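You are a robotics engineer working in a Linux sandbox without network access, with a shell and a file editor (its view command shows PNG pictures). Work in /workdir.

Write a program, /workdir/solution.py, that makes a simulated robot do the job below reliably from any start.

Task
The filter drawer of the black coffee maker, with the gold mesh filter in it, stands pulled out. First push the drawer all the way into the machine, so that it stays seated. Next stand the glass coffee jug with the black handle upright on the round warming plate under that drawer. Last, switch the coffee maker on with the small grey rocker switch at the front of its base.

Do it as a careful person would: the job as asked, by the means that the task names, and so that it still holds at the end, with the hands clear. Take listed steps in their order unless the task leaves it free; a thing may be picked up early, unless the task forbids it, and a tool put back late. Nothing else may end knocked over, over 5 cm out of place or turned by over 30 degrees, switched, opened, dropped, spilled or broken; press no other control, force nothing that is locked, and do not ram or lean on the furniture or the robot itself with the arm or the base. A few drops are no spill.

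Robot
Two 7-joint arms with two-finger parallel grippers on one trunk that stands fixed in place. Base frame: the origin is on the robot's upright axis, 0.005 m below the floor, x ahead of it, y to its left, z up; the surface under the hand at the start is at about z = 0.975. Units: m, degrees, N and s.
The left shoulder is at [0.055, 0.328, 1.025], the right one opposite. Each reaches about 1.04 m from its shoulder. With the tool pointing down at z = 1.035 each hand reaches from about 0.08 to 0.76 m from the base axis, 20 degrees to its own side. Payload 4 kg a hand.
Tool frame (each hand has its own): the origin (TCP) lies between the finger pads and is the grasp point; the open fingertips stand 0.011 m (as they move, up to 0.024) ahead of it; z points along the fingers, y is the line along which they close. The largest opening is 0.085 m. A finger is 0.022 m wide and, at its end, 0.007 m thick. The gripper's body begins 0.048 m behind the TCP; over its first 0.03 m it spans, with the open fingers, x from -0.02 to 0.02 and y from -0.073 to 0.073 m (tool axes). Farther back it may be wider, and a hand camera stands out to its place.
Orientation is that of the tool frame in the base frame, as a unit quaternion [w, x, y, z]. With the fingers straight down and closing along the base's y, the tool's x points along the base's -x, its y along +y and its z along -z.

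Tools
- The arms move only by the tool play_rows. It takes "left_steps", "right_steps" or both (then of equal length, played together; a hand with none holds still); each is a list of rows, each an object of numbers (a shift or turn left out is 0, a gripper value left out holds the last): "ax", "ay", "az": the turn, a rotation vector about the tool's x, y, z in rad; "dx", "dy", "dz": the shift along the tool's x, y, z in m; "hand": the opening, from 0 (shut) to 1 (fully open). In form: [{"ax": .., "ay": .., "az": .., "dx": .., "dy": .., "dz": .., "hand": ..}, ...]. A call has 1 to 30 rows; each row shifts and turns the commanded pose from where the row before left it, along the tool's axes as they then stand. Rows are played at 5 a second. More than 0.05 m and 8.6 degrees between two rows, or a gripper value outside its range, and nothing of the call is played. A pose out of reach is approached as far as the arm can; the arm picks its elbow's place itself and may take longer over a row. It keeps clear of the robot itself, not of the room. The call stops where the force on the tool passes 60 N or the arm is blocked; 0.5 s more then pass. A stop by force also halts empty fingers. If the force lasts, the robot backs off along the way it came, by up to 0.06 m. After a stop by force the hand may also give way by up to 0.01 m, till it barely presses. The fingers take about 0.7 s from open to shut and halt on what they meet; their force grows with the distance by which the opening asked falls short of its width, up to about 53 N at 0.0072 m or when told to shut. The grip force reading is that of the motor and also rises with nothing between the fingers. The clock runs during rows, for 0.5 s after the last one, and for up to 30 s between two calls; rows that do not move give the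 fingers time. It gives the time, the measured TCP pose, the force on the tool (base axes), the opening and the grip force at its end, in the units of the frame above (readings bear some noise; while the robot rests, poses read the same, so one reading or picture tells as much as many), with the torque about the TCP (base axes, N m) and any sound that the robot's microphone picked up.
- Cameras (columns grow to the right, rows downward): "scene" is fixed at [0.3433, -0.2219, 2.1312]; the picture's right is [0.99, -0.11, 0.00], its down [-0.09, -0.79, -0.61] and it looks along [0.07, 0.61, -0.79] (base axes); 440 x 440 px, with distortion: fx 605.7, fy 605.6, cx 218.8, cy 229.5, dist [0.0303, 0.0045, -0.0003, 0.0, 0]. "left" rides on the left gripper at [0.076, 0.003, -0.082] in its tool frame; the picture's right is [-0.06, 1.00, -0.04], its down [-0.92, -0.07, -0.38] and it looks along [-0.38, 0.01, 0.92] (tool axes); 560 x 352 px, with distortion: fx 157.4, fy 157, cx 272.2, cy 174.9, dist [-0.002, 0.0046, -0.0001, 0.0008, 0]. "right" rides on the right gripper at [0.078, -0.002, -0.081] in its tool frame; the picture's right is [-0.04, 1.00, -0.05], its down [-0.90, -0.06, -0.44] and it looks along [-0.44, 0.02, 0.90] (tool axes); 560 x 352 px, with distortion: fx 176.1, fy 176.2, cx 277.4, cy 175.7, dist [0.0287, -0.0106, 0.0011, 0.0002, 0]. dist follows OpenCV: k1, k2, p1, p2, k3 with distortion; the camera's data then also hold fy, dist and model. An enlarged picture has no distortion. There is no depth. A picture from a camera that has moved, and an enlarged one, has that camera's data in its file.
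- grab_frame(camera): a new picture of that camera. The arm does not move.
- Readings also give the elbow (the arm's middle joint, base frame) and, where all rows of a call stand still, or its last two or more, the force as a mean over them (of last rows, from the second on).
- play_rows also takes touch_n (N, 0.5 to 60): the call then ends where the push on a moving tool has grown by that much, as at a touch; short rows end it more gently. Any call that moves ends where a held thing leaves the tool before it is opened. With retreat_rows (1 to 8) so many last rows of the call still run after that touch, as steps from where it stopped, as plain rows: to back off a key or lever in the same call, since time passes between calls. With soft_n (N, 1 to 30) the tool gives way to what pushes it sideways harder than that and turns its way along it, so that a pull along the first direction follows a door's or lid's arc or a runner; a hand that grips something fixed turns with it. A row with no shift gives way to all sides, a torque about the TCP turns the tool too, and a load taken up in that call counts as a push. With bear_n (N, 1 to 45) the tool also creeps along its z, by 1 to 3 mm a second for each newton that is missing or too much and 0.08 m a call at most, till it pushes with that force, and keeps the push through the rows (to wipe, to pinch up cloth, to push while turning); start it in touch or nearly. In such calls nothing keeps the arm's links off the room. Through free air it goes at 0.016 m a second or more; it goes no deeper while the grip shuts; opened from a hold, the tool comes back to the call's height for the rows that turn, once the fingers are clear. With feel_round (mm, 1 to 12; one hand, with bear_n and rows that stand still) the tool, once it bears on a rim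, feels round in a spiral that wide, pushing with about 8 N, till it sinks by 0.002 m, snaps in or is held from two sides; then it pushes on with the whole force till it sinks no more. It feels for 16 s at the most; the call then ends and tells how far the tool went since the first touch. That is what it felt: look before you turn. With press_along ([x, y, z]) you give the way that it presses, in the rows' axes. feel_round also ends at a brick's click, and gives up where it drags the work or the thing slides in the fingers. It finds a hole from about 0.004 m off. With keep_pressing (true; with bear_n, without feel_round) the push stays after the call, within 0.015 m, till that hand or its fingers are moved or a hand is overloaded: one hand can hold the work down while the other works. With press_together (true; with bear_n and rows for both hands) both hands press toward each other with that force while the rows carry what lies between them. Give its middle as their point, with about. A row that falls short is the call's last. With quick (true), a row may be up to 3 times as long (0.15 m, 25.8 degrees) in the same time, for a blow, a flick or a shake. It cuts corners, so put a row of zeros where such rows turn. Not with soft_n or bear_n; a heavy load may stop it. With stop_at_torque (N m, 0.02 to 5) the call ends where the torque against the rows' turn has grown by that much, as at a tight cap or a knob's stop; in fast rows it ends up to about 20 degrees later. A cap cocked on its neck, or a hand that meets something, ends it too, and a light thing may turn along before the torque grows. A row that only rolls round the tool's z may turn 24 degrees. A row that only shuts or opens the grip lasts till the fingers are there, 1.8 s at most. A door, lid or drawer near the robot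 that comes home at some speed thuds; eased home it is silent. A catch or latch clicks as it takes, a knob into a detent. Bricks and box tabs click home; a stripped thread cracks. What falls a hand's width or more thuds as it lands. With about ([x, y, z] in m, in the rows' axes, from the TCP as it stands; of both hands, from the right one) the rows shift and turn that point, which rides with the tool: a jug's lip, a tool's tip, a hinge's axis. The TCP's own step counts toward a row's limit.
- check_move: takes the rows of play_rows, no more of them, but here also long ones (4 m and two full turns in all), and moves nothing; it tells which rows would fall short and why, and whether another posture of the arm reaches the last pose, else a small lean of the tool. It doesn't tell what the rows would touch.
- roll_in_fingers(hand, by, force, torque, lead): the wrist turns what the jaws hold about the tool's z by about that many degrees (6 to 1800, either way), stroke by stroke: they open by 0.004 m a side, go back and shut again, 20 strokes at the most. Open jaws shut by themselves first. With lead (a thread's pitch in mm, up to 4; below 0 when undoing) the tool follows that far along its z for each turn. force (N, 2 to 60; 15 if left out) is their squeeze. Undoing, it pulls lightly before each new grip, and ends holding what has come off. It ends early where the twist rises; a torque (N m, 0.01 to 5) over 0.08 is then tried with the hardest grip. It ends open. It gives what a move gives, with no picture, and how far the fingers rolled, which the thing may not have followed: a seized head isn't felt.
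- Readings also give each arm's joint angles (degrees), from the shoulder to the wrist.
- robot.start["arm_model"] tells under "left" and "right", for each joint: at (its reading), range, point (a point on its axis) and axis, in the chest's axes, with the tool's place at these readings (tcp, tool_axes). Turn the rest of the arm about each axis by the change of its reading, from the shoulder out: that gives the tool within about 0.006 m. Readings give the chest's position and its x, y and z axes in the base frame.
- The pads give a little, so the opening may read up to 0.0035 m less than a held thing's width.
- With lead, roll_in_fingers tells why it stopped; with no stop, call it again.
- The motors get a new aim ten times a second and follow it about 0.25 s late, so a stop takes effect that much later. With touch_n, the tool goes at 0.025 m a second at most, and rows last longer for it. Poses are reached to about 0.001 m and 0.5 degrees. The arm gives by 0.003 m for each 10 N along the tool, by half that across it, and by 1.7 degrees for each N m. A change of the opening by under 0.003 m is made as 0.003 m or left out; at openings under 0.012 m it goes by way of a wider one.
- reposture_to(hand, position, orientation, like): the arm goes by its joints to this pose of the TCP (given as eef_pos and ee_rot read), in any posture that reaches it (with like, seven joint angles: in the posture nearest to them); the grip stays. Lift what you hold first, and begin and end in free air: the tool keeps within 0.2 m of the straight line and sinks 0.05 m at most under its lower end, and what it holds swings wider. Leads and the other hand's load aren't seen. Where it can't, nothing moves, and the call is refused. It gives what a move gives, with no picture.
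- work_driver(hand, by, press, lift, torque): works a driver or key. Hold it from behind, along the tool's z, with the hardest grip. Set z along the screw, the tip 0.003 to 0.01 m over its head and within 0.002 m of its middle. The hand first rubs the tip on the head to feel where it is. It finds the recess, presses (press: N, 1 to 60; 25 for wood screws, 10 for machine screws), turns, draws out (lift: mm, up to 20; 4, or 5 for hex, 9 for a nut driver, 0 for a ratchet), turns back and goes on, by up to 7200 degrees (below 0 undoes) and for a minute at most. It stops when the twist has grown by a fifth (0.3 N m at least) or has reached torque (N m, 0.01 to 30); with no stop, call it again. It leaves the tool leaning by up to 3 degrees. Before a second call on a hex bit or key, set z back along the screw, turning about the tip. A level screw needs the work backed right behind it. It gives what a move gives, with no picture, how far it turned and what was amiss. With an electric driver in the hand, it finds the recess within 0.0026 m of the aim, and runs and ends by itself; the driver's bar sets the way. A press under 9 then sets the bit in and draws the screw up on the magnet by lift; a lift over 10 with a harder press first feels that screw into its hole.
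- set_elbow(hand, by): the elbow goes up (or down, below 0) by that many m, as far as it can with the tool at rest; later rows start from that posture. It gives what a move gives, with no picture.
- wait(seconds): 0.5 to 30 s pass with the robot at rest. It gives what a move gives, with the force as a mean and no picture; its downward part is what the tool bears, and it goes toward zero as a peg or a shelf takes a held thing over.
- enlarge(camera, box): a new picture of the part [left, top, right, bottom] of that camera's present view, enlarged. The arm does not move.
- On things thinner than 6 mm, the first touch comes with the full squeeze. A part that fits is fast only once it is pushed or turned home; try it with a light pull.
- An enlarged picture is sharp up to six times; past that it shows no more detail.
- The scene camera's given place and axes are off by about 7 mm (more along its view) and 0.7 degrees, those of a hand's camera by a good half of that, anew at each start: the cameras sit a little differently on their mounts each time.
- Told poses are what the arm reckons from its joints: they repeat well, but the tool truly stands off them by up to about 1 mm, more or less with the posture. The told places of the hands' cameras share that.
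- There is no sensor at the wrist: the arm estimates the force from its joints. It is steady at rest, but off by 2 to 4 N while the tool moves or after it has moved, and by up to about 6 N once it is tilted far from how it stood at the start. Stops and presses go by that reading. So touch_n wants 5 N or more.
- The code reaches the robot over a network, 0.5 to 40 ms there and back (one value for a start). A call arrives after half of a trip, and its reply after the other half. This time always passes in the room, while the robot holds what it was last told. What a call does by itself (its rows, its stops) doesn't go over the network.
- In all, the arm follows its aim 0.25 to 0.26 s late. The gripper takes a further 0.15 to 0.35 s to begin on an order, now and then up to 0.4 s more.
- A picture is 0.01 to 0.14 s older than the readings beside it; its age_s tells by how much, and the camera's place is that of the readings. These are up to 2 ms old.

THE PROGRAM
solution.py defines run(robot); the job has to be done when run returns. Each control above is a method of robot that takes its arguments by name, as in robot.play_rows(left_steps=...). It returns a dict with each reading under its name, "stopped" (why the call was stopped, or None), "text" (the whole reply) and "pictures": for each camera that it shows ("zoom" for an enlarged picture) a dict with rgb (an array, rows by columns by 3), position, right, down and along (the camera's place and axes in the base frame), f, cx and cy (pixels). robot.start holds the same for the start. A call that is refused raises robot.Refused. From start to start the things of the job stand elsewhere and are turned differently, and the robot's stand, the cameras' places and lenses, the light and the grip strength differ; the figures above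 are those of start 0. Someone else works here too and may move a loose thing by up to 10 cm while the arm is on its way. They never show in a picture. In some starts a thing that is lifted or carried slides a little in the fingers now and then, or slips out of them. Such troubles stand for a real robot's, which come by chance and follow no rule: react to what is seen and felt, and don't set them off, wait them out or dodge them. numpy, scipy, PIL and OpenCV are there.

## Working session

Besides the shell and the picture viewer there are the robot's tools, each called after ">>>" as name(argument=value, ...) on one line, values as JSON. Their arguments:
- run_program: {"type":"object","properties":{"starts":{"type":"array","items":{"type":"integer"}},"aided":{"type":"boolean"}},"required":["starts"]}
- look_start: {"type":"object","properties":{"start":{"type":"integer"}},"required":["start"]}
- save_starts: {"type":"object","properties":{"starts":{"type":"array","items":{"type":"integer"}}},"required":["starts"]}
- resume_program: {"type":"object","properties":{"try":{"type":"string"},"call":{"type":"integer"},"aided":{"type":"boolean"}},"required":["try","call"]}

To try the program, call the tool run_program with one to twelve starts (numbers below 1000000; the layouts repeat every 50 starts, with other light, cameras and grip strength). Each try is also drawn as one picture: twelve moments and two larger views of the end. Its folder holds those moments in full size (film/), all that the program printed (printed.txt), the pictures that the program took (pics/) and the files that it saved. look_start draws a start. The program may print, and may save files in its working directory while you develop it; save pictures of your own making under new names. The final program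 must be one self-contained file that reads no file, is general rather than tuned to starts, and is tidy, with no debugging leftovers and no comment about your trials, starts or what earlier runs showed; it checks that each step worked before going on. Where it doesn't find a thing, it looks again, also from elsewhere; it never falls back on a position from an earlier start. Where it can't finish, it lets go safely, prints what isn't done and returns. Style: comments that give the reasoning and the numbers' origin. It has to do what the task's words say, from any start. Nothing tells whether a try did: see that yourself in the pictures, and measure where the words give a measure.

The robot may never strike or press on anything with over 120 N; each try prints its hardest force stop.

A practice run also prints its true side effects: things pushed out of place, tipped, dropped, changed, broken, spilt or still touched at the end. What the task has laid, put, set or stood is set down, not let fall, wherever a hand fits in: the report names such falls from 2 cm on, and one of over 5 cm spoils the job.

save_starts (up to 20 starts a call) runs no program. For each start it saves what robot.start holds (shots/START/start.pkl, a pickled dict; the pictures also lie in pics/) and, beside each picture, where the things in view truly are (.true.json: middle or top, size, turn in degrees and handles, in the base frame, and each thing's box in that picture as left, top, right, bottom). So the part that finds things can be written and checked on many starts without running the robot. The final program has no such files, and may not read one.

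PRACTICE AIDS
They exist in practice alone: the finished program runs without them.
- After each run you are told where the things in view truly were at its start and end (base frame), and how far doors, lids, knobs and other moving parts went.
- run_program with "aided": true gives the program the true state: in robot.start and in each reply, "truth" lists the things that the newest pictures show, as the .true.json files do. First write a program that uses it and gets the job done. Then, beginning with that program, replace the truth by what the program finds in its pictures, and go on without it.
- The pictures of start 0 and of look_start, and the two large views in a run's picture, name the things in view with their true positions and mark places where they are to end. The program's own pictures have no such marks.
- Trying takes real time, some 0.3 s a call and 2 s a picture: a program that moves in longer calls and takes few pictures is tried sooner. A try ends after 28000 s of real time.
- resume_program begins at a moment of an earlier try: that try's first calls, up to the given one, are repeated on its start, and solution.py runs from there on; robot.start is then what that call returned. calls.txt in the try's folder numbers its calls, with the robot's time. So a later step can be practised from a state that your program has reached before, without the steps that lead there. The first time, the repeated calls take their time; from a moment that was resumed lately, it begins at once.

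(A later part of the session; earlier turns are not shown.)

>>> run_program(starts=[40,41,42,43,44,45,46,47,48,49])

```text
start 40: the program ran to its end; ended at 306 s after 218 calls; force stops 0; side effects: none; picture: runs/066_start40/film.png
truly, at the start (base frame, m): filter drawer middle [0.51, 0.487, 1.185], slid to 0.1234 (shut 0.0, open 0.129); coffee carafe middle [0.317, 0.462, 1.009], turned 84.0 degrees; coffee maker switch middle [0.566, 0.491, 0.957], turned to -12.0 degrees (shut -12.0, open 12.0); floral pot lid middle [0.459, 0.188, 1.043], turned -86.0 degrees; mesh coffee filter middle [0.532, 0.488, 1.199], turned -86.0 degrees; water tank middle [0.669, 0.379, 1.076], turned -86.0 degrees; plastic bowl lid middle [0.696, -0.317, 1.073], turned 94.0 degrees; glass turntable plate middle [0.492, -0.047, 1.006], turned -86.0 degrees; round storage lid middle [0.656, -0.488, 1.025], turned -86.0 degrees; baking sheet middle [0.485, 0.053, 0.976], turned -85.0 degrees; glass turntable plate middle [0.492, -0.042, 0.995], turned -86.0 degrees; baking sheet middle [0.484, 0.055, 0.964], turned -86.0 degrees; dish rack middle [0.684, -0.43, 1.011], turned -86.0 degrees; baking sheet middle [0.484, 0.06, 0.952], turned -88.0 degrees; stemless wine glass middle [0.684, -0.193, 0.997], turned -86.0 degrees; little wooden sign middle [0.725, 0.233, 1.039], turned -86.0 degrees
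truly, at the end (base frame, m): filter drawer middle [0.638, 0.5, 1.185], slid to 0.0 (shut 0.0, open 0.129); coffee carafe middle [0.641, 0.494, 1.05], turned -64.0 degrees; coffee maker switch middle [0.571, 0.497, 0.958], turned to 12.0 degrees (shut -12.0, open 12.0); floral pot lid middle [0.459, 0.188, 1.043], turned -86.0 degrees; plastic bowl lid middle [0.696, -0.317, 1.073], turned 94.0 degrees; glass turntable plate middle [0.492, -0.047, 1.006], turned -86.0 degrees; round storage lid middle [0.656, -0.488, 1.025], turned -86.0 degrees; glass turntable plate middle [0.492, -0.042, 0.995], turned -86.0 degrees; dish rack middle [0.684, -0.43, 1.011], turned -86.0 degrees; stemless wine glass middle [0.684, -0.193, 0.997], turned -86.0 degrees; water tank middle [0.67, 0.382, 1.076], turned -88.0 degrees; wooden drain board middle [0.689, -0.428, 0.942], turned -86.0 degrees; tub lid middle [0.753, -0.475, 1.034], turned -86.0 degrees; coffee maker middle [0.698, 0.465, 1.112], turned -88.0 degrees; baking sheet middle [0.485, 0.053, 0.976], turned -85.0 degrees; drying mat middle [0.511, 0.035, 0.939], turned -86.0 degrees
truly, parts that move: filter drawer slides from 0 (shut) to 129 (open) mm: 123.4 at the start, -0 to 123.4 on the way, 0 at the end; coffee maker switch turns from -12 (shut) to 12 (open) degrees: -12 at the start, -12 to 12 on the way, 12 at the end

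start 41: the program ran to its end; ended at 235 s after 150 calls; force stops 0; side effects: none; picture: runs/066_start41/film.png
truly, at the start (base frame, m): filter drawer middle [0.63, 0.419, 1.183], slid to 0.1137 (shut 0.0, open 0.129); coffee carafe middle [0.563, 0.464, 1.007], turned -59.0 degrees; warming plate top [0.768, 0.405, 0.976], turned -96.0 degrees; coffee maker switch middle [0.676, 0.414, 0.955], turned to -12.0 degrees (shut -12.0, open 12.0); floral pot lid middle [0.52, 0.132, 1.04], turned -95.0 degrees; mesh coffee filter middle [0.652, 0.417, 1.198], turned -96.0 degrees; glass turntable plate middle [0.513, -0.104, 1.006], turned -96.0 degrees; glass turntable plate middle [0.513, -0.1, 0.995], turned -95.0 degrees; plastic bowl lid middle [0.669, -0.406, 1.071], turned 84.0 degrees; stemless wine glass middle [0.679, -0.283, 0.996], turned -96.0 degrees; round storage lid middle [0.601, -0.567, 1.023], turned -96.0 degrees; dish rack middle [0.638, -0.515, 1.009], turned -95.0 degrees; wooden drain board middle [0.643, -0.513, 0.94], turned -96.0 degrees; water tank middle [0.759, 0.286, 1.074], turned -96.0 degrees; baking sheet middle [0.522, -0.006, 0.976], turned -94.0 degrees; drying mat middle [0.545, -0.026, 0.937], turned -96.0 degrees
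truly, at the end (base frame, m): filter drawer middle [0.744, 0.408, 1.183], slid to 0.0 (shut 0.0, open 0.129); coffee carafe middle [0.744, 0.398, 1.048], turned -65.0 degrees; warming plate top [0.769, 0.406, 0.976], turned -96.0 degrees; coffee maker switch middle [0.676, 0.415, 0.956], turned to 12.0 degrees (shut -12.0, open 12.0); glass turntable plate middle [0.513, -0.104, 1.006], turned -96.0 degrees; glass turntable plate middle [0.513, -0.1, 0.995], turned -95.0 degrees; plastic bowl lid middle [0.669, -0.406, 1.071], turned 84.0 degrees; floral pot lid middle [0.52, 0.132, 1.04], turned -95.0 degrees; stemless wine glass middle [0.679, -0.283, 0.996], turned -96.0 degrees; round storage lid middle [0.601, -0.567, 1.023], turned -96.0 degrees; dish rack middle [0.638, -0.515, 1.009], turned -95.0 degrees; wooden drain board middle [0.643, -0.513, 0.94], turned -96.0 degrees; water tank middle [0.759, 0.287, 1.074], turned -96.0 degrees; baking sheet middle [0.522, -0.006, 0.976], turned -94.0 degrees; drying mat middle [0.545, -0.026, 0.937], turned -96.0 degrees; baking sheet middle [0.522, -0.002, 0.964], turned -96.0 degrees
truly, parts that move: filter drawer slides from 0 (shut) to 129 (open) mm: 113.7 at the start, -0 to 113.7 on the way, 0 at the end; coffee maker switch turns from -12 (shut) to 12 (open) degrees: -12 at the start, -12 to 12 on the way, 12 at the end; dishwasher stop button slides from 0 (shut) to 3 (open) mm: -0 at the start, -0 to -0 on the way, -0 at the end; towel drawer slides from 0 (shut) to 391 (open) mm: -0 at the start, -0 to -0 on the way, -0 at the end

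start 42: the program ran to its end; ended at 338 s after 205 calls; force stops 0; side effects: none; picture: runs/066_start42/film.png
truly, at the start (base frame, m): filter drawer middle [0.57, 0.543, 1.239], slid to 0.115 (shut 0.0, open 0.134); coffee carafe middle [0.352, 0.506, 1.055], turned 114.0 degrees; coffee maker switch middle [0.614, 0.548, 1.001], turned to -12.0 degrees (shut -12.0, open 12.0); floral pot lid middle [0.517, 0.227, 1.087], turned -84.0 degrees; dishwasher latch middle [0.392, -0.271, 0.859], slid to 0.0 (shut 0.0, open 0.059); baking sheet middle [0.55, 0.09, 1.021], turned -83.0 degrees; mesh coffee filter middle [0.592, 0.546, 1.254], turned -83.0 degrees; baking sheet middle [0.549, 0.094, 0.996], turned -85.0 degrees; baking sheet middle [0.549, 0.088, 1.008], turned -82.0 degrees; drying mat middle [0.578, 0.07, 0.982], turned -83.0 degrees; water tank middle [0.727, 0.436, 1.125], turned -83.0 degrees; dishwasher stop button middle [0.354, -0.191, 0.78], slid to -0.0 (shut 0.0, open 0.003); glass turntable plate middle [0.562, -0.016, 1.051], turned -83.0 degrees; dishwasher program dial middle [0.385, -0.499, 0.784], turned to 0.0 degrees (shut 0.0, open 180.0); glass turntable plate middle [0.561, -0.012, 1.04], turned -83.0 degrees; towel drawer middle [0.516, 0.354, 0.768], slid to 0.0 (shut 0.0, open 0.408)
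truly, at the end (base frame, m): filter drawer middle [0.686, 0.558, 1.239], slid to 0.0 (shut 0.0, open 0.134); coffee carafe middle [0.69, 0.547, 1.098], turned -53.0 degrees; coffee maker switch middle [0.615, 0.551, 1.002], turned to 12.0 degrees (shut -12.0, open 12.0); dishwasher latch middle [0.392, -0.271, 0.859], slid to 0.0 (shut 0.0, open 0.059); floral pot lid middle [0.517, 0.227, 1.087], turned -84.0 degrees; dishwasher stop button middle [0.354, -0.191, 0.78], slid to -0.0 (shut 0.0, open 0.003); glass turntable plate middle [0.562, -0.016, 1.051], turned -83.0 degrees; water tank middle [0.727, 0.437, 1.125], turned -84.0 degrees; dishwasher program dial middle [0.385, -0.499, 0.784], turned to 0.0 degrees (shut 0.0, open 180.0); glass turntable plate middle [0.561, -0.012, 1.04], turned -83.0 degrees; dishwasher hot wash button middle [0.35, -0.155, 0.78], slid to -0.0 (shut 0.0, open 0.003); dishwasher heated dry button middle [0.345, -0.119, 0.78], slid to -0.0 (shut 0.0, open 0.003); plastic bowl lid middle [0.788, -0.286, 1.123], turned 97.0 degrees; dish rack middle [0.781, -0.407, 1.059], turned -83.0 degrees; coffee maker middle [0.75, 0.526, 1.163], turned -84.0 degrees; dishwasher start button middle [0.341, -0.082, 0.78], slid to -0.0 (shut 0.0, open 0.003)
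truly, parts that move: filter drawer slides from 0 (shut) to 134 (open) mm: 115 at the start, -0 to 115 on the way, 0 at the end; coffee maker switch turns from -12 (shut) to 12 (open) degrees: -12 at the start, -12 to 12 on the way, 12 at the end; dishwasher latch slides from 0 (shut) to 59 (open) mm: 0 at the start, 0 to 0 on the way, 0 at the end; dishwasher stop button slides from 0 (shut) to 3 (open) mm: -0 at the start, -0 to -0 on the way, -0 at the end; dishwasher program dial turns from 0 (shut) to 180 (open) degrees: 0 at the start, 0 to 0 on the way, 0 at the end; towel drawer slides from 0 (shut) to 408 (open) mm: 0 at the start, 0 to 0 on the way, 0 at the end; dishwasher hot wash button slides from 0 (shut) to 3 (open) mm: -0 at the start, -0 to -0 on the way, -0 at the end; dishwasher heated dry button slides from 0 (shut) to 3 (open) mm: -0 at the start, -0 to -0 on the way, -0 at the end

start 43: the program ran to its end; ended at 330 s after 239 calls; force stops 0; side effects: none; picture: runs/066_start43/film.png
truly, at the start (base frame, m): filter drawer middle [0.545, 0.462, 1.193], slid to 0.124 (shut 0.0, open 0.129); coffee carafe middle [0.436, 0.437, 1.017], turned -107.0 degrees; coffee maker switch middle [0.601, 0.466, 0.964], turned to -12.0 degrees (shut -12.0, open 12.0); floral pot lid middle [0.492, 0.162, 1.048], turned -86.0 degrees; mesh coffee filter middle [0.567, 0.463, 1.208], turned -86.0 degrees; dishwasher latch middle [0.347, -0.311, 0.827], slid to 0.0 (shut 0.0, open 0.057); glass turntable plate middle [0.524, -0.074, 1.014], turned -86.0 degrees; glass turntable plate middle [0.523, -0.07, 1.003], turned -86.0 degrees; water tank middle [0.703, 0.352, 1.083], turned -86.0 degrees; plastic bowl lid middle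 [0.728, -0.349, 1.081], turned 100.0 degrees; baking sheet middle [0.517, 0.025, 0.984], turned -85.0 degrees; baking sheet middle [0.517, 0.029, 0.971], turned -86.0 degrees; baking sheet middle [0.516, 0.033, 0.96], turned -88.0 degrees; round storage lid middle [0.687, -0.529, 1.033], turned -86.0 degrees; stemless wine glass middle [0.715, -0.224, 1.005], turned -86.0 degrees; dish rack middle [0.714, -0.46, 1.017], turned -86.0 degrees
truly, at the end (base frame, m): filter drawer middle [0.67, 0.472, 1.193], slid to 0.0 (shut 0.0, open 0.129); coffee carafe middle [0.674, 0.464, 1.058], turned -64.0 degrees; warming plate top [0.695, 0.473, 0.985], turned -87.0 degrees; coffee maker switch middle [0.602, 0.468, 0.965], turned to 12.0 degrees (shut -12.0, open 12.0); dishwasher latch middle [0.347, -0.311, 0.827], slid to 0.0 (shut 0.0, open 0.057); glass turntable plate middle [0.524, -0.074, 1.014], turned -86.0 degrees; floral pot lid middle [0.492, 0.162, 1.048], turned -86.0 degrees; glass turntable plate middle [0.523, -0.07, 1.003], turned -86.0 degrees; plastic bowl lid middle [0.728, -0.349, 1.081], turned 100.0 degrees; round storage lid middle [0.687, -0.529, 1.033], turned -86.0 degrees; stemless wine glass middle [0.715, -0.224, 1.005], turned -86.0 degrees; water tank middle [0.704, 0.353, 1.083], turned -87.0 degrees; dish rack middle [0.714, -0.46, 1.017], turned -86.0 degrees; wooden drain board middle [0.719, -0.458, 0.949], turned -86.0 degrees; baking sheet middle [0.517, 0.025, 0.984], turned -85.0 degrees; dishwasher program dial middle [0.329, -0.529, 0.756], turned to 0.0 degrees (shut 0.0, open 180.0)
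truly, parts that move: filter drawer slides from 0 (shut) to 129 (open) mm: 124 at the start, -0 to 124 on the way, 0 at the end; coffee maker switch turns from -12 (shut) to 12 (open) degrees: -12 at the start, -12 to 12 on the way, 12 at the end; dishwasher latch slides from 0 (shut) to 57 (open) mm: 0 at the start, 0 to 0 on the way, 0 at the end; dishwasher program dial turns from 0 (shut) to 180 (open) degrees: 0 at the start, 0 to 0 on the way, 0 at the end; towel drawer slides from 0 (shut) to 393 (open) mm: 0 at the start, 0 to 0 on the way, 0 at the end

start 44: the program ran to its end; ended at 165 s after 138 calls; force stops 0; side effects: none; picture: runs/066_start44/film.png
truly, at the start (base frame, m): filter drawer middle [0.707, 0.317, 1.069], slid to 0.1026 (shut 0.0, open 0.115); coffee carafe middle [0.569, 0.361, 0.911], turned -51.0 degrees; warming plate top [0.832, 0.304, 0.883], turned -96.0 degrees; coffee maker switch middle [0.749, 0.313, 0.864], turned to -12.0 degrees (shut -12.0, open 12.0); floral pot lid middle [0.608, 0.062, 0.939], turned -96.0 degrees; glass turntable plate middle [0.6, -0.15, 0.908], turned -96.0 degrees; baking sheet middle [0.608, -0.06, 0.881], turned -95.0 degrees; glass turntable plate middle [0.6, -0.146, 0.898], turned -96.0 degrees; baking sheet middle [0.609, -0.061, 0.87], turned -95.0 degrees; baking sheet middle [0.61, -0.055, 0.86], turned -98.0 degrees; drying mat middle [0.63, -0.081, 0.849], turned -96.0 degrees
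truly, at the end (base frame, m): filter drawer middle [0.81, 0.306, 1.069], slid to 0.0 (shut 0.0, open 0.115); coffee carafe middle [0.813, 0.295, 0.948], turned -66.0 degrees; warming plate top [0.832, 0.304, 0.883], turned -96.0 degrees; coffee maker switch middle [0.749, 0.313, 0.864], turned to -12.0 degrees (shut -12.0, open 12.0); floral pot lid middle [0.608, 0.062, 0.939], turned -96.0 degrees; baking sheet middle [0.608, -0.06, 0.881], turned -95.0 degrees; baking sheet middle [0.609, -0.061, 0.87], turned -95.0 degrees; baking sheet middle [0.61, -0.055, 0.86], turned -98.0 degrees; water tank middle [0.823, 0.196, 0.971], turned -95.0 degrees; mesh coffee filter middle [0.829, 0.304, 1.082], turned -96.0 degrees; drying mat middle [0.63, -0.081, 0.849], turned -96.0 degrees; glass turntable plate middle [0.6, -0.15, 0.908], turned -96.0 degrees; glass turntable plate middle [0.6, -0.146, 0.898], turned -96.0 degrees; towel drawer middle [0.63, 0.168, 0.664], slid to 0.0 (shut 0.0, open 0.351); little wooden sign middle [0.849, 0.06, 0.933], turned -96.0 degrees; coffee maker middle [0.858, 0.268, 1.003], turned -96.0 degrees
truly, parts that move: filter drawer slides from 0 (shut) to 115 (open) mm: 102.6 at the start, -0 to 102.6 on the way, 0 at the end; coffee maker switch turns from -12 (shut) to 12 (open) degrees: -12 at the start, -12 to -12 on the way, -12 at the end; towel drawer slides from 0 (shut) to 351 (open) mm: 0 at the start, 0 to 0 on the way, 0 at the end
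Not done: switch the coffee maker on (the hand has no way to the switch).

start 45: the program ran to its end; ended at 286 s after 196 calls; force stops 0; side effects: none; picture: runs/066_start45/film.png
truly, at the start (base frame, m): filter drawer middle [0.556, 0.448, 1.209], slid to 0.1113 (shut 0.0, open 0.131); coffee carafe middle [0.428, 0.42, 1.031], turned -8.0 degrees; warming plate top [0.693, 0.449, 1.0], turned -89.0 degrees; coffee maker switch middle [0.599, 0.448, 0.978], turned to -12.0 degrees (shut -12.0, open 12.0); floral pot lid middle [0.472, 0.146, 1.066], turned -89.0 degrees; mesh coffee filter middle [0.578, 0.448, 1.225], turned -89.0 degrees; glass turntable plate middle [0.491, -0.092, 1.031], turned -89.0 degrees; glass turntable plate middle [0.49, -0.088, 1.02], turned -89.0 degrees; plastic bowl lid middle [0.681, -0.377, 1.097], turned 91.0 degrees; water tank middle [0.696, 0.328, 1.099], turned -89.0 degrees; dish rack middle [0.661, -0.493, 1.035], turned -89.0 degrees; stemless wine glass middle [0.697, -0.276, 1.019], turned -81.0 degrees; round storage lid middle [0.628, -0.564, 1.049], turned -89.0 degrees; wooden drain board middle [0.666, -0.49, 0.963], turned -89.0 degrees; baking sheet middle [0.489, 0.008, 1.001], turned -88.0 degrees; baking sheet middle [0.488, 0.018, 0.975], turned -92.0 degrees
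truly, at the end (base frame, m): filter drawer middle [0.669, 0.45, 1.209], slid to 0.0 (shut 0.0, open 0.131); coffee carafe middle [0.674, 0.44, 1.073], turned -67.0 degrees; warming plate top [0.695, 0.45, 1.0], turned -90.0 degrees; coffee maker switch middle [0.601, 0.45, 0.979], turned to 12.0 degrees (shut -12.0, open 12.0); glass turntable plate middle [0.491, -0.092, 1.031], turned -89.0 degrees; glass turntable plate middle [0.49, -0.088, 1.02], turned -89.0 degrees; plastic bowl lid middle [0.681, -0.377, 1.097], turned 91.0 degrees; floral pot lid middle [0.472, 0.146, 1.066], turned -89.0 degrees; dish rack middle [0.661, -0.493, 1.035], turned -89.0 degrees; stemless wine glass middle [0.697, -0.276, 1.019], turned -81.0 degrees; round storage lid middle [0.628, -0.564, 1.049], turned -89.0 degrees; wooden drain board middle [0.666, -0.49, 0.963], turned -89.0 degrees; water tank middle [0.697, 0.329, 1.099], turned -90.0 degrees; baking sheet middle [0.489, 0.008, 1.001], turned -88.0 degrees; drying mat middle [0.515, -0.011, 0.96], turned -89.0 degrees; baking sheet middle [0.489, 0.012, 0.989], turned -89.0 degrees
truly, parts that move: filter drawer slides from 0 (shut) to 131 (open) mm: 111.3 at the start, -0 to 111.3 on the way, 0 at the end; coffee maker switch turns from -12 (shut) to 12 (open) degrees: -12 at the start, -12 to 12 on the way, 12 at the end
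Beginning anew: the jug has been moved
Beginning anew: the jug has slid so far that the hand would meet the drawer

start 46: the program ran to its end; ended at 308 s after 215 calls; force stops 0; side effects: none; picture: runs/066_start46/film.png
truly, at the start (base frame, m): filter drawer middle [0.609, 0.429, 1.057], slid to 0.1152 (shut 0.0, open 0.115); coffee carafe middle [0.464, 0.438, 0.9], turned -165.0 degrees; warming plate top [0.746, 0.427, 0.872], turned -91.0 degrees; coffee maker switch middle [0.663, 0.428, 0.853], turned to -12.0 degrees (shut -12.0, open 12.0); glass turntable plate middle [0.555, -0.047, 0.898], turned -91.0 degrees; floral pot lid middle [0.544, 0.164, 0.929], turned -91.0 degrees; glass turntable plate middle [0.555, -0.044, 0.888], turned -91.0 degrees; baking sheet middle [0.556, 0.041, 0.872], turned -89.0 degrees; baking sheet middle [0.556, 0.045, 0.86], turned -91.0 degrees; mesh coffee filter middle [0.628, 0.429, 1.071], turned -91.0 degrees; baking sheet middle [0.557, 0.049, 0.849], turned -93.0 degrees; drying mat middle [0.579, 0.025, 0.837], turned -91.0 degrees; cup cupboard right door middle [0.648, -0.036, 1.584], turned to 0.0 degrees (shut 0.0, open 100.0)
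truly, at the end (base frame, m): filter drawer middle [0.729, 0.429, 1.057], slid to 0.0 (shut 0.0, open 0.115); coffee carafe middle [0.73, 0.421, 0.937], turned -70.0 degrees; warming plate top [0.752, 0.428, 0.872], turned -93.0 degrees; coffee maker switch middle [0.669, 0.432, 0.854], turned to 12.0 degrees (shut -12.0, open 12.0); floral pot lid middle [0.544, 0.164, 0.929], turned -91.0 degrees; glass turntable plate middle [0.555, -0.047, 0.898], turned -91.0 degrees; glass turntable plate middle [0.555, -0.044, 0.888], turned -91.0 degrees; mesh coffee filter middle [0.749, 0.428, 1.071], turned -93.0 degrees; baking sheet middle [0.556, 0.041, 0.872], turned -89.0 degrees; baking sheet middle [0.556, 0.045, 0.86], turned -91.0 degrees; baking sheet middle [0.557, 0.049, 0.849], turned -93.0 degrees; water tank middle [0.748, 0.32, 0.96], turned -93.0 degrees; drying mat middle [0.579, 0.025, 0.837], turned -91.0 degrees; coffee maker middle [0.78, 0.393, 0.992], turned -93.0 degrees; little wooden sign middle [0.786, 0.185, 0.921], turned -91.0 degrees; cup cupboard right door middle [0.648, -0.036, 1.584], turned to 0.0 degrees (shut 0.0, open 100.0)
truly, parts that move: filter drawer slides from 0 (shut) to 115 (open) mm: 115.2 at the start, -0 to 115.2 on the way, 0 at the end; coffee maker switch turns from -12 (shut) to 12 (open) degrees: -12 at the start, -12 to 12 on the way, 12 at the end; cup cupboard right door turns from 0 (shut) to 100 (open) degrees: 0 at the start, 0 to 0 on the way, 0 at the end; cup cupboard left door turns from 0 (shut) to 86 (open) degrees: 0 at the start, 0 to 0 on the way, 0 at the end; towel drawer slides from 0 (shut) to 351 (open) mm: 0 at the start, 0 to 0 on the way, 0 at the end

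start 47: the program ran to its end; ended at 323 s after 221 calls; force stops 0; side effects: none; picture: runs/066_start47/film.png
truly, at the start (base frame, m): filter drawer middle [0.555, 0.497, 1.214], slid to 0.1237 (shut 0.0, open 0.132); coffee carafe middle [0.346, 0.503, 1.035], turned 68.0 degrees; warming plate top [0.704, 0.509, 1.003], turned -85.0 degrees; coffee maker switch middle [0.609, 0.501, 0.981], turned to -12.0 degrees (shut -12.0, open 12.0); floral pot lid middle [0.504, 0.189, 1.067], turned -85.0 degrees; mesh coffee filter middle [0.577, 0.498, 1.23], turned -85.0 degrees; dishwasher latch middle [0.364, -0.294, 0.842], slid to 0.0 (shut 0.0, open 0.058); glass turntable plate middle [0.54, -0.049, 1.032], turned -85.0 degrees; water tank middle [0.716, 0.387, 1.103], turned -85.0 degrees; glass turntable plate middle [0.539, -0.045, 1.021], turned -85.0 degrees; baking sheet middle [0.531, 0.051, 1.002], turned -84.0 degrees; baking sheet middle [0.531, 0.055, 0.989], turned -85.0 degrees; baking sheet middle [0.531, 0.059, 0.977], turned -87.0 degrees; plastic bowl lid middle [0.752, -0.322, 1.101], turned 95.0 degrees; dishwasher stop button middle [0.33, -0.215, 0.765], slid to -0.0 (shut 0.0, open 0.003); drying mat middle [0.559, 0.034, 0.963], turned -85.0 degrees
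truly, at the end (base frame, m): filter drawer middle [0.679, 0.507, 1.214], slid to 0.0 (shut 0.0, open 0.132); coffee carafe middle [0.684, 0.498, 1.077], turned -55.0 degrees; warming plate top [0.704, 0.509, 1.003], turned -86.0 degrees; coffee maker switch middle [0.61, 0.502, 0.982], turned to 12.0 degrees (shut -12.0, open 12.0); dishwasher latch middle [0.364, -0.294, 0.842], slid to 0.0 (shut 0.0, open 0.058); floral pot lid middle [0.504, 0.189, 1.067], turned -85.0 degrees; glass turntable plate middle [0.54, -0.049, 1.032], turned -85.0 degrees; glass turntable plate middle [0.539, -0.045, 1.021], turned -85.0 degrees; water tank middle [0.716, 0.388, 1.103], turned -86.0 degrees; plastic bowl lid middle [0.752, -0.322, 1.101], turned 95.0 degrees; dishwasher stop button middle [0.33, -0.215, 0.765], slid to -0.0 (shut 0.0, open 0.003); dish rack middle [0.741, -0.44, 1.039], turned -85.0 degrees; dishwasher hot wash button middle [0.327, -0.179, 0.765], slid to -0.0 (shut 0.0, open 0.003); dishwasher program dial middle [0.35, -0.518, 0.769], turned to 0.0 degrees (shut 0.0, open 180.0); stemless wine glass middle [0.742, -0.205, 1.022], turned -85.0 degrees; dishwasher heated dry button middle [0.324, -0.143, 0.765], slid to -0.0 (shut 0.0, open 0.003)
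truly, parts that move: filter drawer slides from 0 (shut) to 132 (open) mm: 123.7 at the start, -0 to 123.7 on the way, 0 at the end; coffee maker switch turns from -12 (shut) to 12 (open) degrees: -12 at the start, -12 to 12 on the way, 12 at the end; dishwasher latch slides from 0 (shut) to 58 (open) mm: 0 at the start, 0 to 0 on the way, 0 at the end; dishwasher stop button slides from 0 (shut) to 3 (open) mm: -0 at the start, -0 to -0 on the way, -0 at the end; dishwasher hot wash button slides from 0 (shut) to 3 (open) mm: -0 at the start, -0 to -0 on the way, -0 at the end; dishwasher program dial turns from 0 (shut) to 180 (open) degrees: 0 at the start, 0 to 0 on the way, 0 at the end; dishwasher heated dry button slides from 0 (shut) to 3 (open) mm: -0 at the start, -0 to -0 on the way, -0 at the end; towel drawer slides from 0 (shut) to 400 (open) mm: -0 at the start, -0 to -0 on the way, -0 at the end

start 48: the program ran to its end; ended at 316 s after 207 calls; force stops 0; side effects: none; picture: runs/066_start48/film.png
truly, at the start (base frame, m): filter drawer middle [0.563, 0.452, 1.123], slid to 0.111 (shut 0.0, open 0.121); coffee carafe middle [0.39, 0.437, 0.958], turned -1.0 degrees; warming plate top [0.698, 0.454, 0.929], turned -89.0 degrees; coffee maker switch middle [0.611, 0.453, 0.909], turned to -12.0 degrees (shut -12.0, open 12.0); plastic bowl lid middle [0.69, -0.314, 1.018], turned 91.0 degrees; mesh coffee filter middle [0.584, 0.452, 1.137], turned -89.0 degrees; round storage lid middle [0.644, -0.472, 0.973], turned -90.0 degrees; dish rack middle [0.673, -0.419, 0.959], turned -89.0 degrees; dishwasher latch middle [0.337, -0.262, 0.781], slid to 0.0 (shut 0.0, open 0.053); glass turntable plate middle [0.514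, -0.049, 0.955], turned -89.0 degrees; glass turntable plate middle [0.513, -0.045, 0.944], turned -89.0 degrees; stemless wine glass middle [0.682, -0.19, 0.947], turned -89.0 degrees; wooden drain board middle [0.678, -0.417, 0.895], turned -89.0 degrees; floral pot lid middle [0.496, 0.173, 0.987], turned -90.0 degrees; tub lid middle [0.735, -0.465, 0.982], turned -89.0 degrees; dishwasher program dial middle [0.309, -0.466, 0.714], turned to 0.0 degrees (shut 0.0, open 180.0)
truly, at the end (base frame, m): filter drawer middle [0.675, 0.454, 1.123], slid to 0.0 (shut 0.0, open 0.121); coffee carafe middle [0.676, 0.446, 0.997], turned -66.0 degrees; warming plate top [0.698, 0.454, 0.929], turned -89.0 degrees; coffee maker switch middle [0.611, 0.453, 0.91], turned to 12.0 degrees (shut -12.0, open 12.0); floral pot lid middle [0.496, 0.173, 0.987], turned -90.0 degrees; plastic bowl lid middle [0.69, -0.314, 1.018], turned 91.0 degrees; mesh coffee filter middle [0.695, 0.454, 1.137], turned -89.0 degrees; round storage lid middle [0.644, -0.472, 0.973], turned -90.0 degrees; dish rack middle [0.673, -0.419, 0.959], turned -89.0 degrees; dishwasher latch middle [0.337, -0.262, 0.781], slid to 0.0 (shut 0.0, open 0.053); glass turntable plate middle [0.514, -0.049, 0.955], turned -89.0 degrees; glass turntable plate middle [0.513, -0.045, 0.944], turned -89.0 degrees; water tank middle [0.701, 0.342, 1.021], turned -89.0 degrees; stemless wine glass middle [0.682, -0.19, 0.947], turned -89.0 degrees; wooden drain board middle [0.678, -0.417, 0.895], turned -89.0 degrees; tub lid middle [0.735, -0.465, 0.982], turned -89.0 degrees
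truly, parts that move: filter drawer slides from 0 (shut) to 121 (open) mm: 111 at the start, -0 to 111 on the way, 0 at the end; coffee maker switch turns from -12 (shut) to 12 (open) degrees: -12 at the start, -12 to 12 on the way, 12 at the end; dishwasher latch slides from 0 (shut) to 53 (open) mm: 0 at the start, 0 to 0 on the way, 0 at the end; dishwasher program dial turns from 0 (shut) to 180 (open) degrees: 0 at the start, 0 to 0 on the way, 0 at the end; cup cupboard left door turns from 0 (shut) to 86 (open) degrees: 0 at the start, 0 to 0 on the way, 0 at the end; towel drawer slides from 0 (shut) to 368 (open) mm: 0 at the start, 0 to 0 on the way, 0 at the end

start 49: the program ran to its end; ended at 274 s after 190 calls; force stops 0; side effects: none; picture: runs/066_start49/film.png
truly, at the start (base frame, m): filter drawer middle [0.591, 0.36, 1.116], slid to 0.1157 (shut 0.0, open 0.12); coffee carafe middle [0.381, 0.379, 0.951], turned -117.0 degrees; warming plate top [0.729, 0.347, 0.922], turned -95.0 degrees; coffee maker switch middle [0.643, 0.355, 0.902], turned to -12.0 degrees (shut -12.0, open 12.0); plastic bowl lid middle [0.639, -0.414, 1.011], turned 91.0 degrees; stemless wine glass middle [0.66, -0.297, 0.94], turned -89.0 degrees; glass turntable plate middle [0.492, -0.132, 0.951], turned -95.0 degrees; dish rack middle [0.61, -0.514, 0.952], turned -95.0 degrees; lid middle [0.737, -0.318, 0.977], turned -95.0 degrees; glass turntable plate middle [0.492, -0.128, 0.94], turned -95.0 degrees; round storage lid middle [0.575, -0.574, 0.967], turned -95.0 degrees; empty jam jar middle [0.737, -0.318, 0.933], turned -95.0 degrees; wooden drain board middle [0.615, -0.513, 0.888], turned -95.0 degrees; tub lid middle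 [0.666, -0.566, 0.975], turned -95.0 degrees; baking sheet middle [0.5, -0.04, 0.923], turned -94.0 degrees; upturned tumbler middle [0.821, -0.273, 0.969], turned -95.0 degrees
truly, at the end (base frame, m): filter drawer middle [0.709, 0.351, 1.116], slid to 0.0 (shut 0.0, open 0.12); coffee carafe middle [0.71, 0.343, 0.99], turned -73.0 degrees; warming plate top [0.732, 0.348, 0.922], turned -97.0 degrees; coffee maker switch middle [0.646, 0.358, 0.903], turned to 12.0 degrees (shut -12.0, open 12.0); plastic bowl lid middle [0.639, -0.414, 1.011], turned 91.0 degrees; stemless wine glass middle [0.66, -0.297, 0.94], turned -89.0 degrees; glass turntable plate middle [0.492, -0.132, 0.951], turned -95.0 degrees; dish rack middle [0.61, -0.514, 0.952], turned -95.0 degrees; lid middle [0.737, -0.318, 0.977], turned -95.0 degrees; glass turntable plate middle [0.492, -0.128, 0.94], turned -95.0 degrees; round storage lid middle [0.575, -0.574, 0.967], turned -95.0 degrees; floral pot lid middle [0.497, 0.09, 0.985], turned -95.0 degrees; empty jam jar middle [0.737, -0.318, 0.933], turned -95.0 degrees; wooden drain board middle [0.615, -0.513, 0.888], turned -95.0 degrees; tub lid middle [0.666, -0.566, 0.975], turned -95.0 degrees; mesh coffee filter middle [0.729, 0.348, 1.13], turned -97.0 degrees
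truly, parts that move: filter drawer slides from 0 (shut) to 120 (open) mm: 115.7 at the start, -0 to 115.7 on the way, 0 at the end; coffee maker switch turns from -12 (shut) to 12 (open) degrees: -12 at the start, -12 to 12 on the way, 12 at the end; towel drawer slides from 0 (shut) to 366 (open) mm: 0 at the start, 0 to 0 on the way, 0 at the end
```

```bash
cd /workdir && md5sum solution.py && cp solution.py dev/solution_v1_9of10.py && cp -r src src_bak_v1 && tail -25 runs/066_start44/calls.txt && grep -n "def squeezes" -B12 -A45 src/p*.py | cut -d- -f3- | cut -c1-130
```

```text
47e5a2d75facaea7f1b0486bdfb3e662  solution.py
114 137.8 s enlarge
115 138.8 s play_rows
116 145.6 s play_rows
117 145.6 s enlarge
118 146.5 s play_rows
119 147.8 s play_rows
120 148.5 s play_rows
121 149.2 s play_rows
122 149.9 s play_rows
123 150.7 s play_rows
124 151.4 s play_rows
125 152.2 s play_rows
126 152.9 s play_rows
127 154.4 s play_rows
128 155.7 s play_rows
129 155.7 s enlarge
130 156.0 s check_move
131 157.1 s play_rows
132 158.8 s play_rows
133 158.8 s enlarge
134 159.2 s enlarge
135 161.3 s play_rows
136 161.6 s check_move
137 163.7 s play_rows
138 165.4 s play_rows
def turning_grasps(scale):
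    """From above: on the handle's top bar or, where the hand has no room there, on the rim."""
    bar = [grasp_at(tool_pose(scale * np.array((0.084, 0.0, 0.14)), yaw, pitch),
                    2 * HANDLE_RADIUS * scale, 0.02 * (90 - pitch))
           for yaw in (0, 180) for pitch in (90, 70, 55)]
    points = scale * ring(RIM_RADIUS, JUG_HEIGHT + 0.002, 12)  # the handle joins at the first
    rim = [grasp_at(tool_pose(points[i], 30 * i + side, pitch),
                    RIM_THICKNESS * scale, 3 + 0.05 * (90 - pitch))
           for i in range(1, 12) for side in (-90, 90) for pitch in (90, 65, 45)]
    return bar + rim + placing_grasps(scale)


src/p4_job.py:33:def squeezes(scale):
    """Ways to span the base's front edge, one fingertip on the base and one on the rocker.

    Each has, in the machine's frame, the pose of the upper fingertip, the direction from
    the lower finger to the upper, and the opening at which both touch.
    """
    found, spot = [], scale * np.array(ROCKER_SPOT)
    # Rolled by about a quarter turn, the fingers close one under the other.
    rolls = np.outer((-1, 1), range(50, 131, 10)).ravel()
    for yaw, pitch, roll in itertools.product(range(-8, 41, 8), (41, 47, 53, 59, 64), rolls):
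        turn = Rotation.from_euler('ZYZ', (yaw, 90 + pitch, roll), degrees=True)
        across, closing, _ = turn.as_matrix().T
        closing = closing * np.sign(closing[2])
        leading = FINGER_HALF_WIDTH * across * np.sign(across[0])   # the corner on the rocker
        hanging = -FINGER_HALF_WIDTH * across * np.sign(across[2])  # the corner on the base
        opening = (scale * BASE[1][2] - (spot - leading + hanging)[2]) / closing[2]
        upper_tip = spot - leading + opening * closing
        # The foothold has to lie on the 19 mm between the base's edge and the jug, better
        # past the edge's rounding; and the closing has to go mainly into the machine.
        inset = (upper_tip + hanging)[0] - scale * BASE[0][0]
        if 0.002 < inset < 0.019 * scale and closing[0] > 0.6:
            found.append(SimpleNamespace(
                pose=pose_of(upper_tip, turn), closing=closing, opening=opening,
                cost=2 * closing[1] ** 2 + 1000 * max(0.006 - inset, 0.0)))
    return found


class Job:
    """The three steps, each as a look that tells whether it is done and an attempt at it."""
    OPENING = 0.05  # leaves 18 mm on each side of the handle
    LIFT = 0.012    # how high the jug's foot is carried over what it crosses
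    RUN_UP = 0.06   # the hand comes and goes so far along its fingers: about their length
    # Headings of the jug's handle, where 180 is straight out: before the base, and on the plate
    # with their costs. Under 200 the handle hangs over the hand's best way to the switch.
    ENTRIES = (180, 195, 210, 225)
    HEADINGS = {172: 4.0, 180: 4.0, 187: 5.0, 195: 8.0, 203: 1.0, 210: 0.0}
    BEFORE_BASE = -0.18  # where the jug's belly is still 2 cm from the base
    # Spots of the counter that leave room for the handle to swing round.
    PIVOTS = ((-0.27, -0.05, 0), (-0.27, 0, 0), (-0.35, -0.03, 0), (-0.2, -0.03, 0))
    # Views, in the order in which they are tried: the target in the machine's frame, and the
    # camera's distance, yaw and dip. They come from the right, away from the side wall; from
    # aside, the drawer's opening and the rocker's tilt show.
    DRAWER_VIEWS = [((-0.1, -0.02, 0.15), 0.4, yaw, dip)
                    for yaw, dip in ((25, 28), (38, 38), (12, 20))]
    JUG_VIEWS = [((x, -0.02, 0.08), 0.32, yaw, dip) for x, yaw, dip in
                 ((-0.28, 10, 68), (-0.12, 20, 45), (-0.38, 30, 70), (-0.25, 45, 55))]
```

View /workdir/runs/066_start44/film.png

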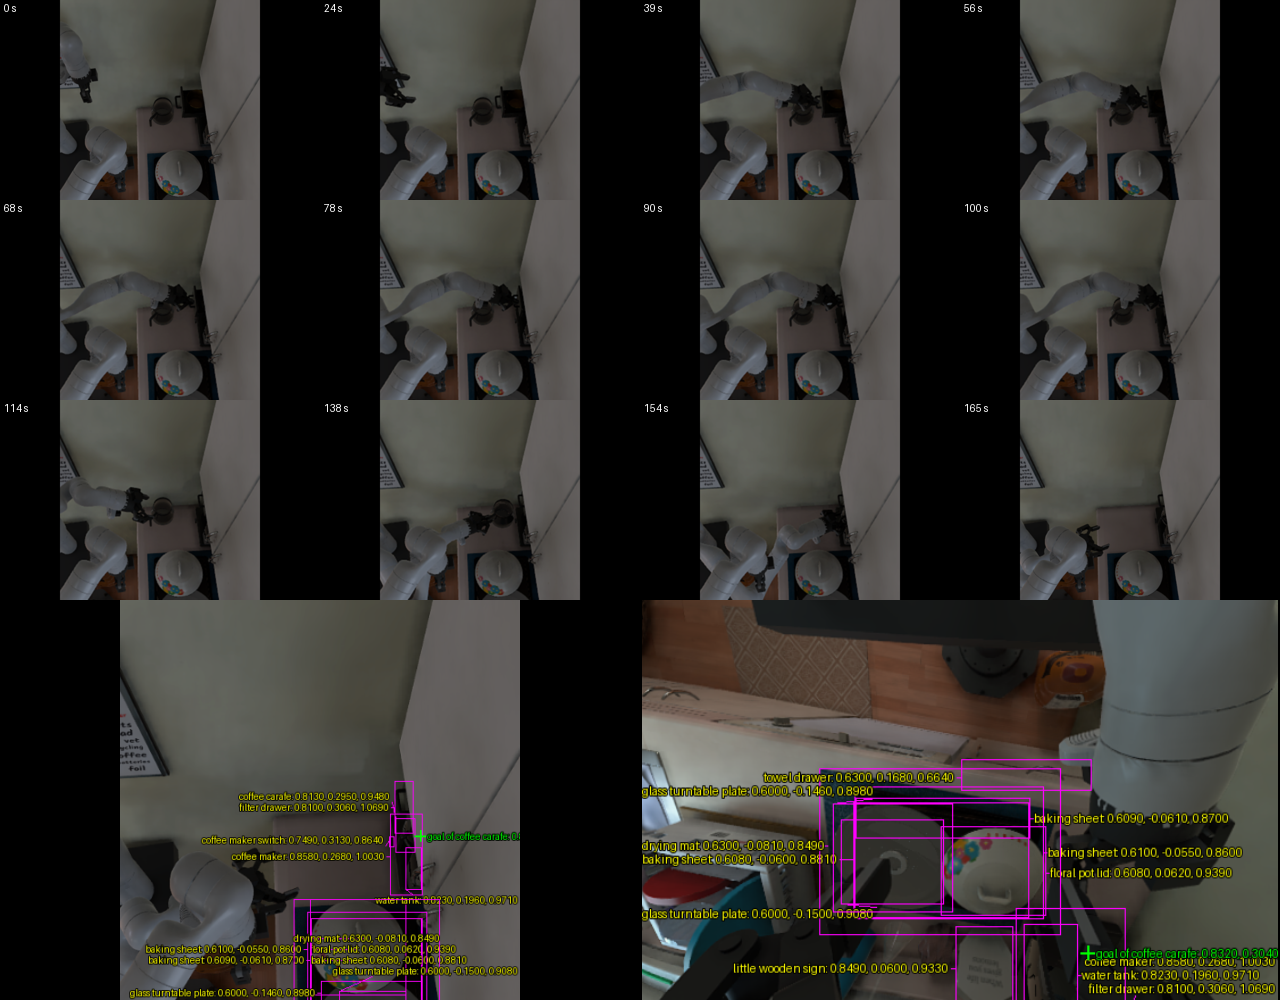

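```bash
cd /workdir && sed -n 103,330p src/p2_arm.py
```

```text
    def reaches(self, poses):
        """Ask the robot itself, which also knows where its own body is."""
        rows = self.rows(poses, 0.3, 60.0)[:30]
        return not rows or 'fall short' not in self.robot.check_move(
            **{f'{self.side}_steps': rows})['text']

    def forward(self, joints):
        """For each row of joint angles: the TCP, the tool's axes, the joints' points and axes."""
        turn, shift = np.tile(np.eye(3), (len(joints), 1, 1)), np.zeros((len(joints), 3))
        points, axes = np.zeros((2, len(joints), 7, 3))
        for i, angles in enumerate((joints - self.rest).T):
            points[:, i], axes[:, i] = turn @ self.points[i] + shift, turn @ self.axes[i]
            turn = turn @ Rotation.from_rotvec(np.outer(angles, self.axes[i])).as_matrix()
            shift = points[:, i] - turn @ self.points[i]
        return turn @ self.tcp + shift, turn @ self.tool_axes, points, axes

    def strayed(self, joints):
        """Whether the elbow is further from where those angles put it than half its allowance."""
        elbows = self.forward(np.array([joints, self.joints]))[2][:, 3]
        return np.linalg.norm(elbows[1] - elbows[0]) > 0.02

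    def follow(self, joints, poses, limited=True):
        """Follow a small step as the robot does, with the least motion of the joints.

        This is damped least squares. It gives the new joint angles, and whether each
        pose was reached to 2 mm and half a degree, about as well as the robot does.
        """
        wanted = rotation(poses).as_matrix()
        limits = self.limits if limited else (-np.inf, np.inf)
        for _ in range(4):
            tcp, turn, points, axes = self.forward(joints)
            error = np.c_[poses[:, :3] - tcp, 0.5 * np.cross(turn, wanted, axis=1).sum(2)]
            effect = np.concatenate([np.cross(axes, tcp[:, None] - points), axes], 2)
            for _ in range(2):  # the second time without the joints that are at a stop
                square = effect.transpose(0, 2, 1) @ effect + 2e-4 * np.eye(6)
                change = (effect @ np.linalg.solve(square, error[..., None]))[..., 0]
                moved = np.clip(joints + np.clip(change, -0.4, 0.4), *limits)
                effect[moved == joints] = 0.0
            joints = moved
        return joints, np.linalg.norm(error * (1, 1, 1, 0.2, 0.2, 0.2), axis=1) < 0.002

    def solve(self, joints, poses):
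        """Postures for these poses near the given ones, and whether each is a real one."""
        _, turn, _, axes = self.forward(joints)
        # The last joint takes its share of the turn first, which may be a large one.
        twist = (rotation(poses) * Rotation.from_matrix(turn).inv()).as_rotvec()
        joints = joints + np.outer((twist * axes[:, 6]).sum(1), np.eye(7)[6])
        for _ in range(5):
            joints, reached = self.follow(joints, poses, limited=False)
        joints = np.radians(wrap(np.degrees(joints)))
        room = np.minimum(joints - self.limits[0], self.limits[1] - joints).min(1)
        return joints, reached & (room > self.NEAR_STOP)

    def balls(self, joints, riders):
        """For each row of joint angles: the balls that ride on the tool, then the links."""
        tcp, turn, points, _ = self.forward(joints)
        shoulder, elbow, wrist = points[:, 1], points[:, 3], points[:, 5]
        centres = np.concatenate([riders[:, :3] @ turn.transpose(0, 2, 1) + tcp[:, None],
                                  np.linspace(wrist, elbow, 6, axis=1),
                                  np.linspace(elbow, shoulder, 6, axis=1)[:, 1:4]], 1)
        return with_radii(centres, np.r_[riders[:, 3], self.LINK_RADII])


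class Routes:
    """Ways for the hand, played through on the model leg by leg.

    A way is a namespace of the choices that make it up, its poses, its cost and
    the joint angles at its end. Its swing and its arrival are each the index of
    a pose and the joint angles there. Ways that leave the arm's reach or come
    too near to anything drop out. Costs only rank the rest; 1 is worth a detour
    of about 0.8 m.
    """
    LEAST_GAP = 0.003  # about what sight and the arm may be off together
    EASY_GAP = 0.025   # anything nearer than this makes a way cost more
    # Postures to search from: the forearm ahead, the upper arm leaning to either side or not.
    SEEDS = [np.radians((turn, lean, turn, 85, -lean * turn / 90, 90, 0))
             for turn, leans in ((-90, (12, 24, 36)), (90, (12, 24, 36)), (0, (20,)))
             for lean in np.r_[leans, np.negative(leans)]]
    # In the machine's frame: over the free counter, and before the counter's edge.
    HUBS = ((-0.3, -0.06), (-0.42, -0.17))

    def __init__(self, arm, idle_arm, scene):
        self.arm, self.scene, self.obstacles = arm, scene, scene.obstacles(scene.drawer)
        self.idle = idle_arm.balls(idle_arm.joints[None], hand_balls(FULL_OPENING)[1])[0]
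        self.ways = [SimpleNamespace(poses=[arm.pose], joints=arm.joints, cost=0.0,
                                     swing=None, arrival=(None, None))]

    def keep(self, count):
        """Keep that many of the cheapest ways, in their order."""
        self.ways = sorted(self.ways, key=lambda way: way.cost)[:count]
        return self

    def branch(self, name, options, cost=lambda option: 0.0):
        """New routes in which every way is split into one for each option."""
        routes = copy.copy(self)
        routes.ways = [
            SimpleNamespace(**{**vars(way), name: option, 'cost': way.cost + cost(option)})
            for way in self.ways for option in options]
        return routes

    def gaps(self, balls, with_jug):
        """The distance of each ball from each obstacle."""
        others = np.r_[self.idle, self.scene.jug_obstacle()] if with_jug else self.idle
        gaps = [box_gaps(with_radii(place(inverse(frame), balls[..., :3]), balls[..., 3]), boxes)
                for frame, boxes in self.obstacles]
        return np.concatenate([*gaps, ball_gaps(balls, others)], -1)

    def gauge(self, balls_now, with_jug):
        """A measure of the least gap round each set of balls.

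        What is near something now may stay as near, or it could never get away.
        """
        allowance = np.maximum(0.0, 2 * self.LEAST_GAP - self.gaps(balls_now, with_jug))
        return lambda balls: (self.gaps(balls, with_jug) + allowance).min((1, 2))

    def arm_gauge(self, opening, with_tips=True, with_jug=True):
        """A measure of the least gap round the arm for each row of joint angles."""
        hand, hand_now = (np.concatenate(hand_balls(width)[0 if with_tips else 1:])
                          for width in (opening, self.arm.opening))
        gauge = self.gauge(self.arm.balls(self.arm.joints[None], hand_now), with_jug)
        return lambda joints: gauge(self.arm.balls(joints, hand))

    def add_leg(self, goals, joints, steps, advance):
        """Step all ways to their goals. advance(which ways, how far along) gives their gaps."""
        gap, effort = np.full(len(goals), self.EASY_GAP), np.zeros(len(goals))
        for step in range(1, int(steps.max()) + 1):
            going = np.flatnonzero((steps >= step) & (gap >= self.LEAST_GAP))
            if len(going):
                gap[going] = np.minimum(gap[going], advance(going, step / steps[going, None]))
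                # Near a joint's stop, or with the wrist within 20 degrees of straight,
                # the arm is hard to foresee.
                room = np.abs(joints[going, None] - self.arm.limits).min((1, 2))
                awkward = (room < Arm.NEAR_STOP) | (np.abs(joints[going, 5]) < 0.35)
                effort[going] += 1 + 10 * awkward
        costs = 0.03 * effort + 2.0 * (1.0 - gap / self.EASY_GAP) ** 2
        for way, goal, end, cost in zip(self.ways, goals, joints, costs):
            way.poses, way.joints, way.cost = way.poses + [goal], end, way.cost + cost
        self.ways = list(itertools.compress(self.ways, gap >= self.LEAST_GAP))
        return self

    def extend(self, goal, opening, touching=False, carrying=False):
        """Add a straight leg to the pose goal(way), checked every 25 mm or 8 degrees.

        While touching, the fingertips may meet things; while carrying, the jug
        rides along as way.grasp holds it.
        """
        if not self.ways:
            return self
        goals = np.array([goal(way) for way in self.ways])
        start = np.array([way.poses[-1] for way in self.ways])
        joints = np.array([way.joints for way in self.ways])
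        change = difference(goals, start)
        arm_gap = self.arm_gauge(opening, not (touching or carrying), not carrying)
        if carrying:
            jug, jug_gap = jug_balls(self.scene.scale), self.gauge(self.scene.jug_obstacle(), False)
            load = np.array([place(way.grasp.jug, jug[:, :3]) for way in self.ways])

        def advance(going, part):
            poses = changed(start[going], part * change[going])
            joints[going], reached = self.arm.follow(joints[going], poses)
            bent = np.abs(joints[going, 5]) > 0.12  # a straight wrist may whirl round
            gap = np.where(reached & bent, arm_gap(joints[going]), 0.0)
            if carrying:
                centres = load[going] @ rotation(poses).inv().as_matrix() + poses[:, None, :3]
                gap = np.minimum(gap, jug_gap(with_radii(centres, jug[:, 3])))
            return gap

        return self.add_leg(goals, joints, np.ceil(extent(change, 0.025, 8.0) - 1e-6), advance)

    def swing(self, goal, opening, imagined=False):
        """Add a leg to goal(way) that goes by the joints, into any posture there.

        An imagined one only tells which postures there are.
        """
        routes = self.branch('seed', self.SEEDS)
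        if routes.ways:
            ends, real = self.arm.solve(np.array([way.seed for way in routes.ways]),
                                        np.array([goal(way) for way in routes.ways]))
            real &= (cdist(ends, self.arm.refused) > 0.4).all(1)
            routes.ways, ends = list(itertools.compress(routes.ways, real)), ends[real]
        if not routes.ways:
            return routes
        start = ends if imagined else np.array([way.joints for way in routes.ways])
        for way, end in zip(routes.ways, ends):
            way.swing = len(way.poses), end
            way.cost += 0.0 if imagined else end[1] ** 2  # an upright upper arm has the most room
        arm_gap, change = self.arm_gauge(opening), ends - start
        return routes.add_leg([goal(way) for way in routes.ways], ends,
                              np.ceil(np.abs(change).max(1) / np.radians(12)),
                              lambda going, part: arm_gap(start[going] + part * change[going]))

    def approach(self, goal, opening):
        """Lead from here to goal(way).

        The ways go straight, over the top, or by a hub, which has room to swing
        the elbow and to wind the wrist afresh.
        """
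        scene, here = self.scene, self.arm.pose
        level = scene.point(0, 0, JUG_HEIGHT)[2] + 0.08  # the camera, too, passes over the jug
        # The hand rises and sinks not at all, plumb, or slanting along its fingers.
        rises = ((0.0, 0.0), (level, 0.0), (level, 1.0))
        routes = self.branch('rise', rises).extend(lambda way: raised(here, *way.rise), opening)
        for x, y in self.HUBS:
            # Up to 0.45 m from the shoulder the elbow is still well bent, and has a choice.
            shoulder, spot = self.arm.points[1, :2], scene.point(x, y, 0)[:2]
            beyond = max(np.linalg.norm(spot - shoulder) - 0.45, 0.0)
            hub = np.r_[spot - beyond * unit(spot - shoulder), level]
            leads = copy.copy(self).keep(1).branch('rise', rises)
            leads.extend(lambda way: raised(here, *way.rise), opening)
            leads = leads.branch('hub', [tool_pose(hub, here[3] + turn, pitch)
                                         for turn in (-40, 0, 40) for pitch in (90, 70)])
            for lead in leads.extend(lambda way: way.hub, opening).keep(1).ways:
                swung = self.branch('poses', [lead.poses], lambda poses: lead.cost + 0.5)
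                swung = swung.branch('joints', [lead.joints])
                swung = swung.swing(lambda way: tool_pose(hub, goal(way)[3], 90), opening)
                routes.ways += swung.branch('rise', rises[1:]).ways
        routes.extend(lambda way: raised(goal(way), *way.rise), opening).extend(goal, opening)
        for way in routes.ways:
            way.arrival = len(way.poses), way.joints
        return routes

    def best(self):
        """The cheapest way whose beginning the robot agrees to, or None."""
        for way in self.keep(25).ways:
            if self.arm.reaches(way.poses[1:way.swing[0] if way.swing else None]):
                return way
        return None
```

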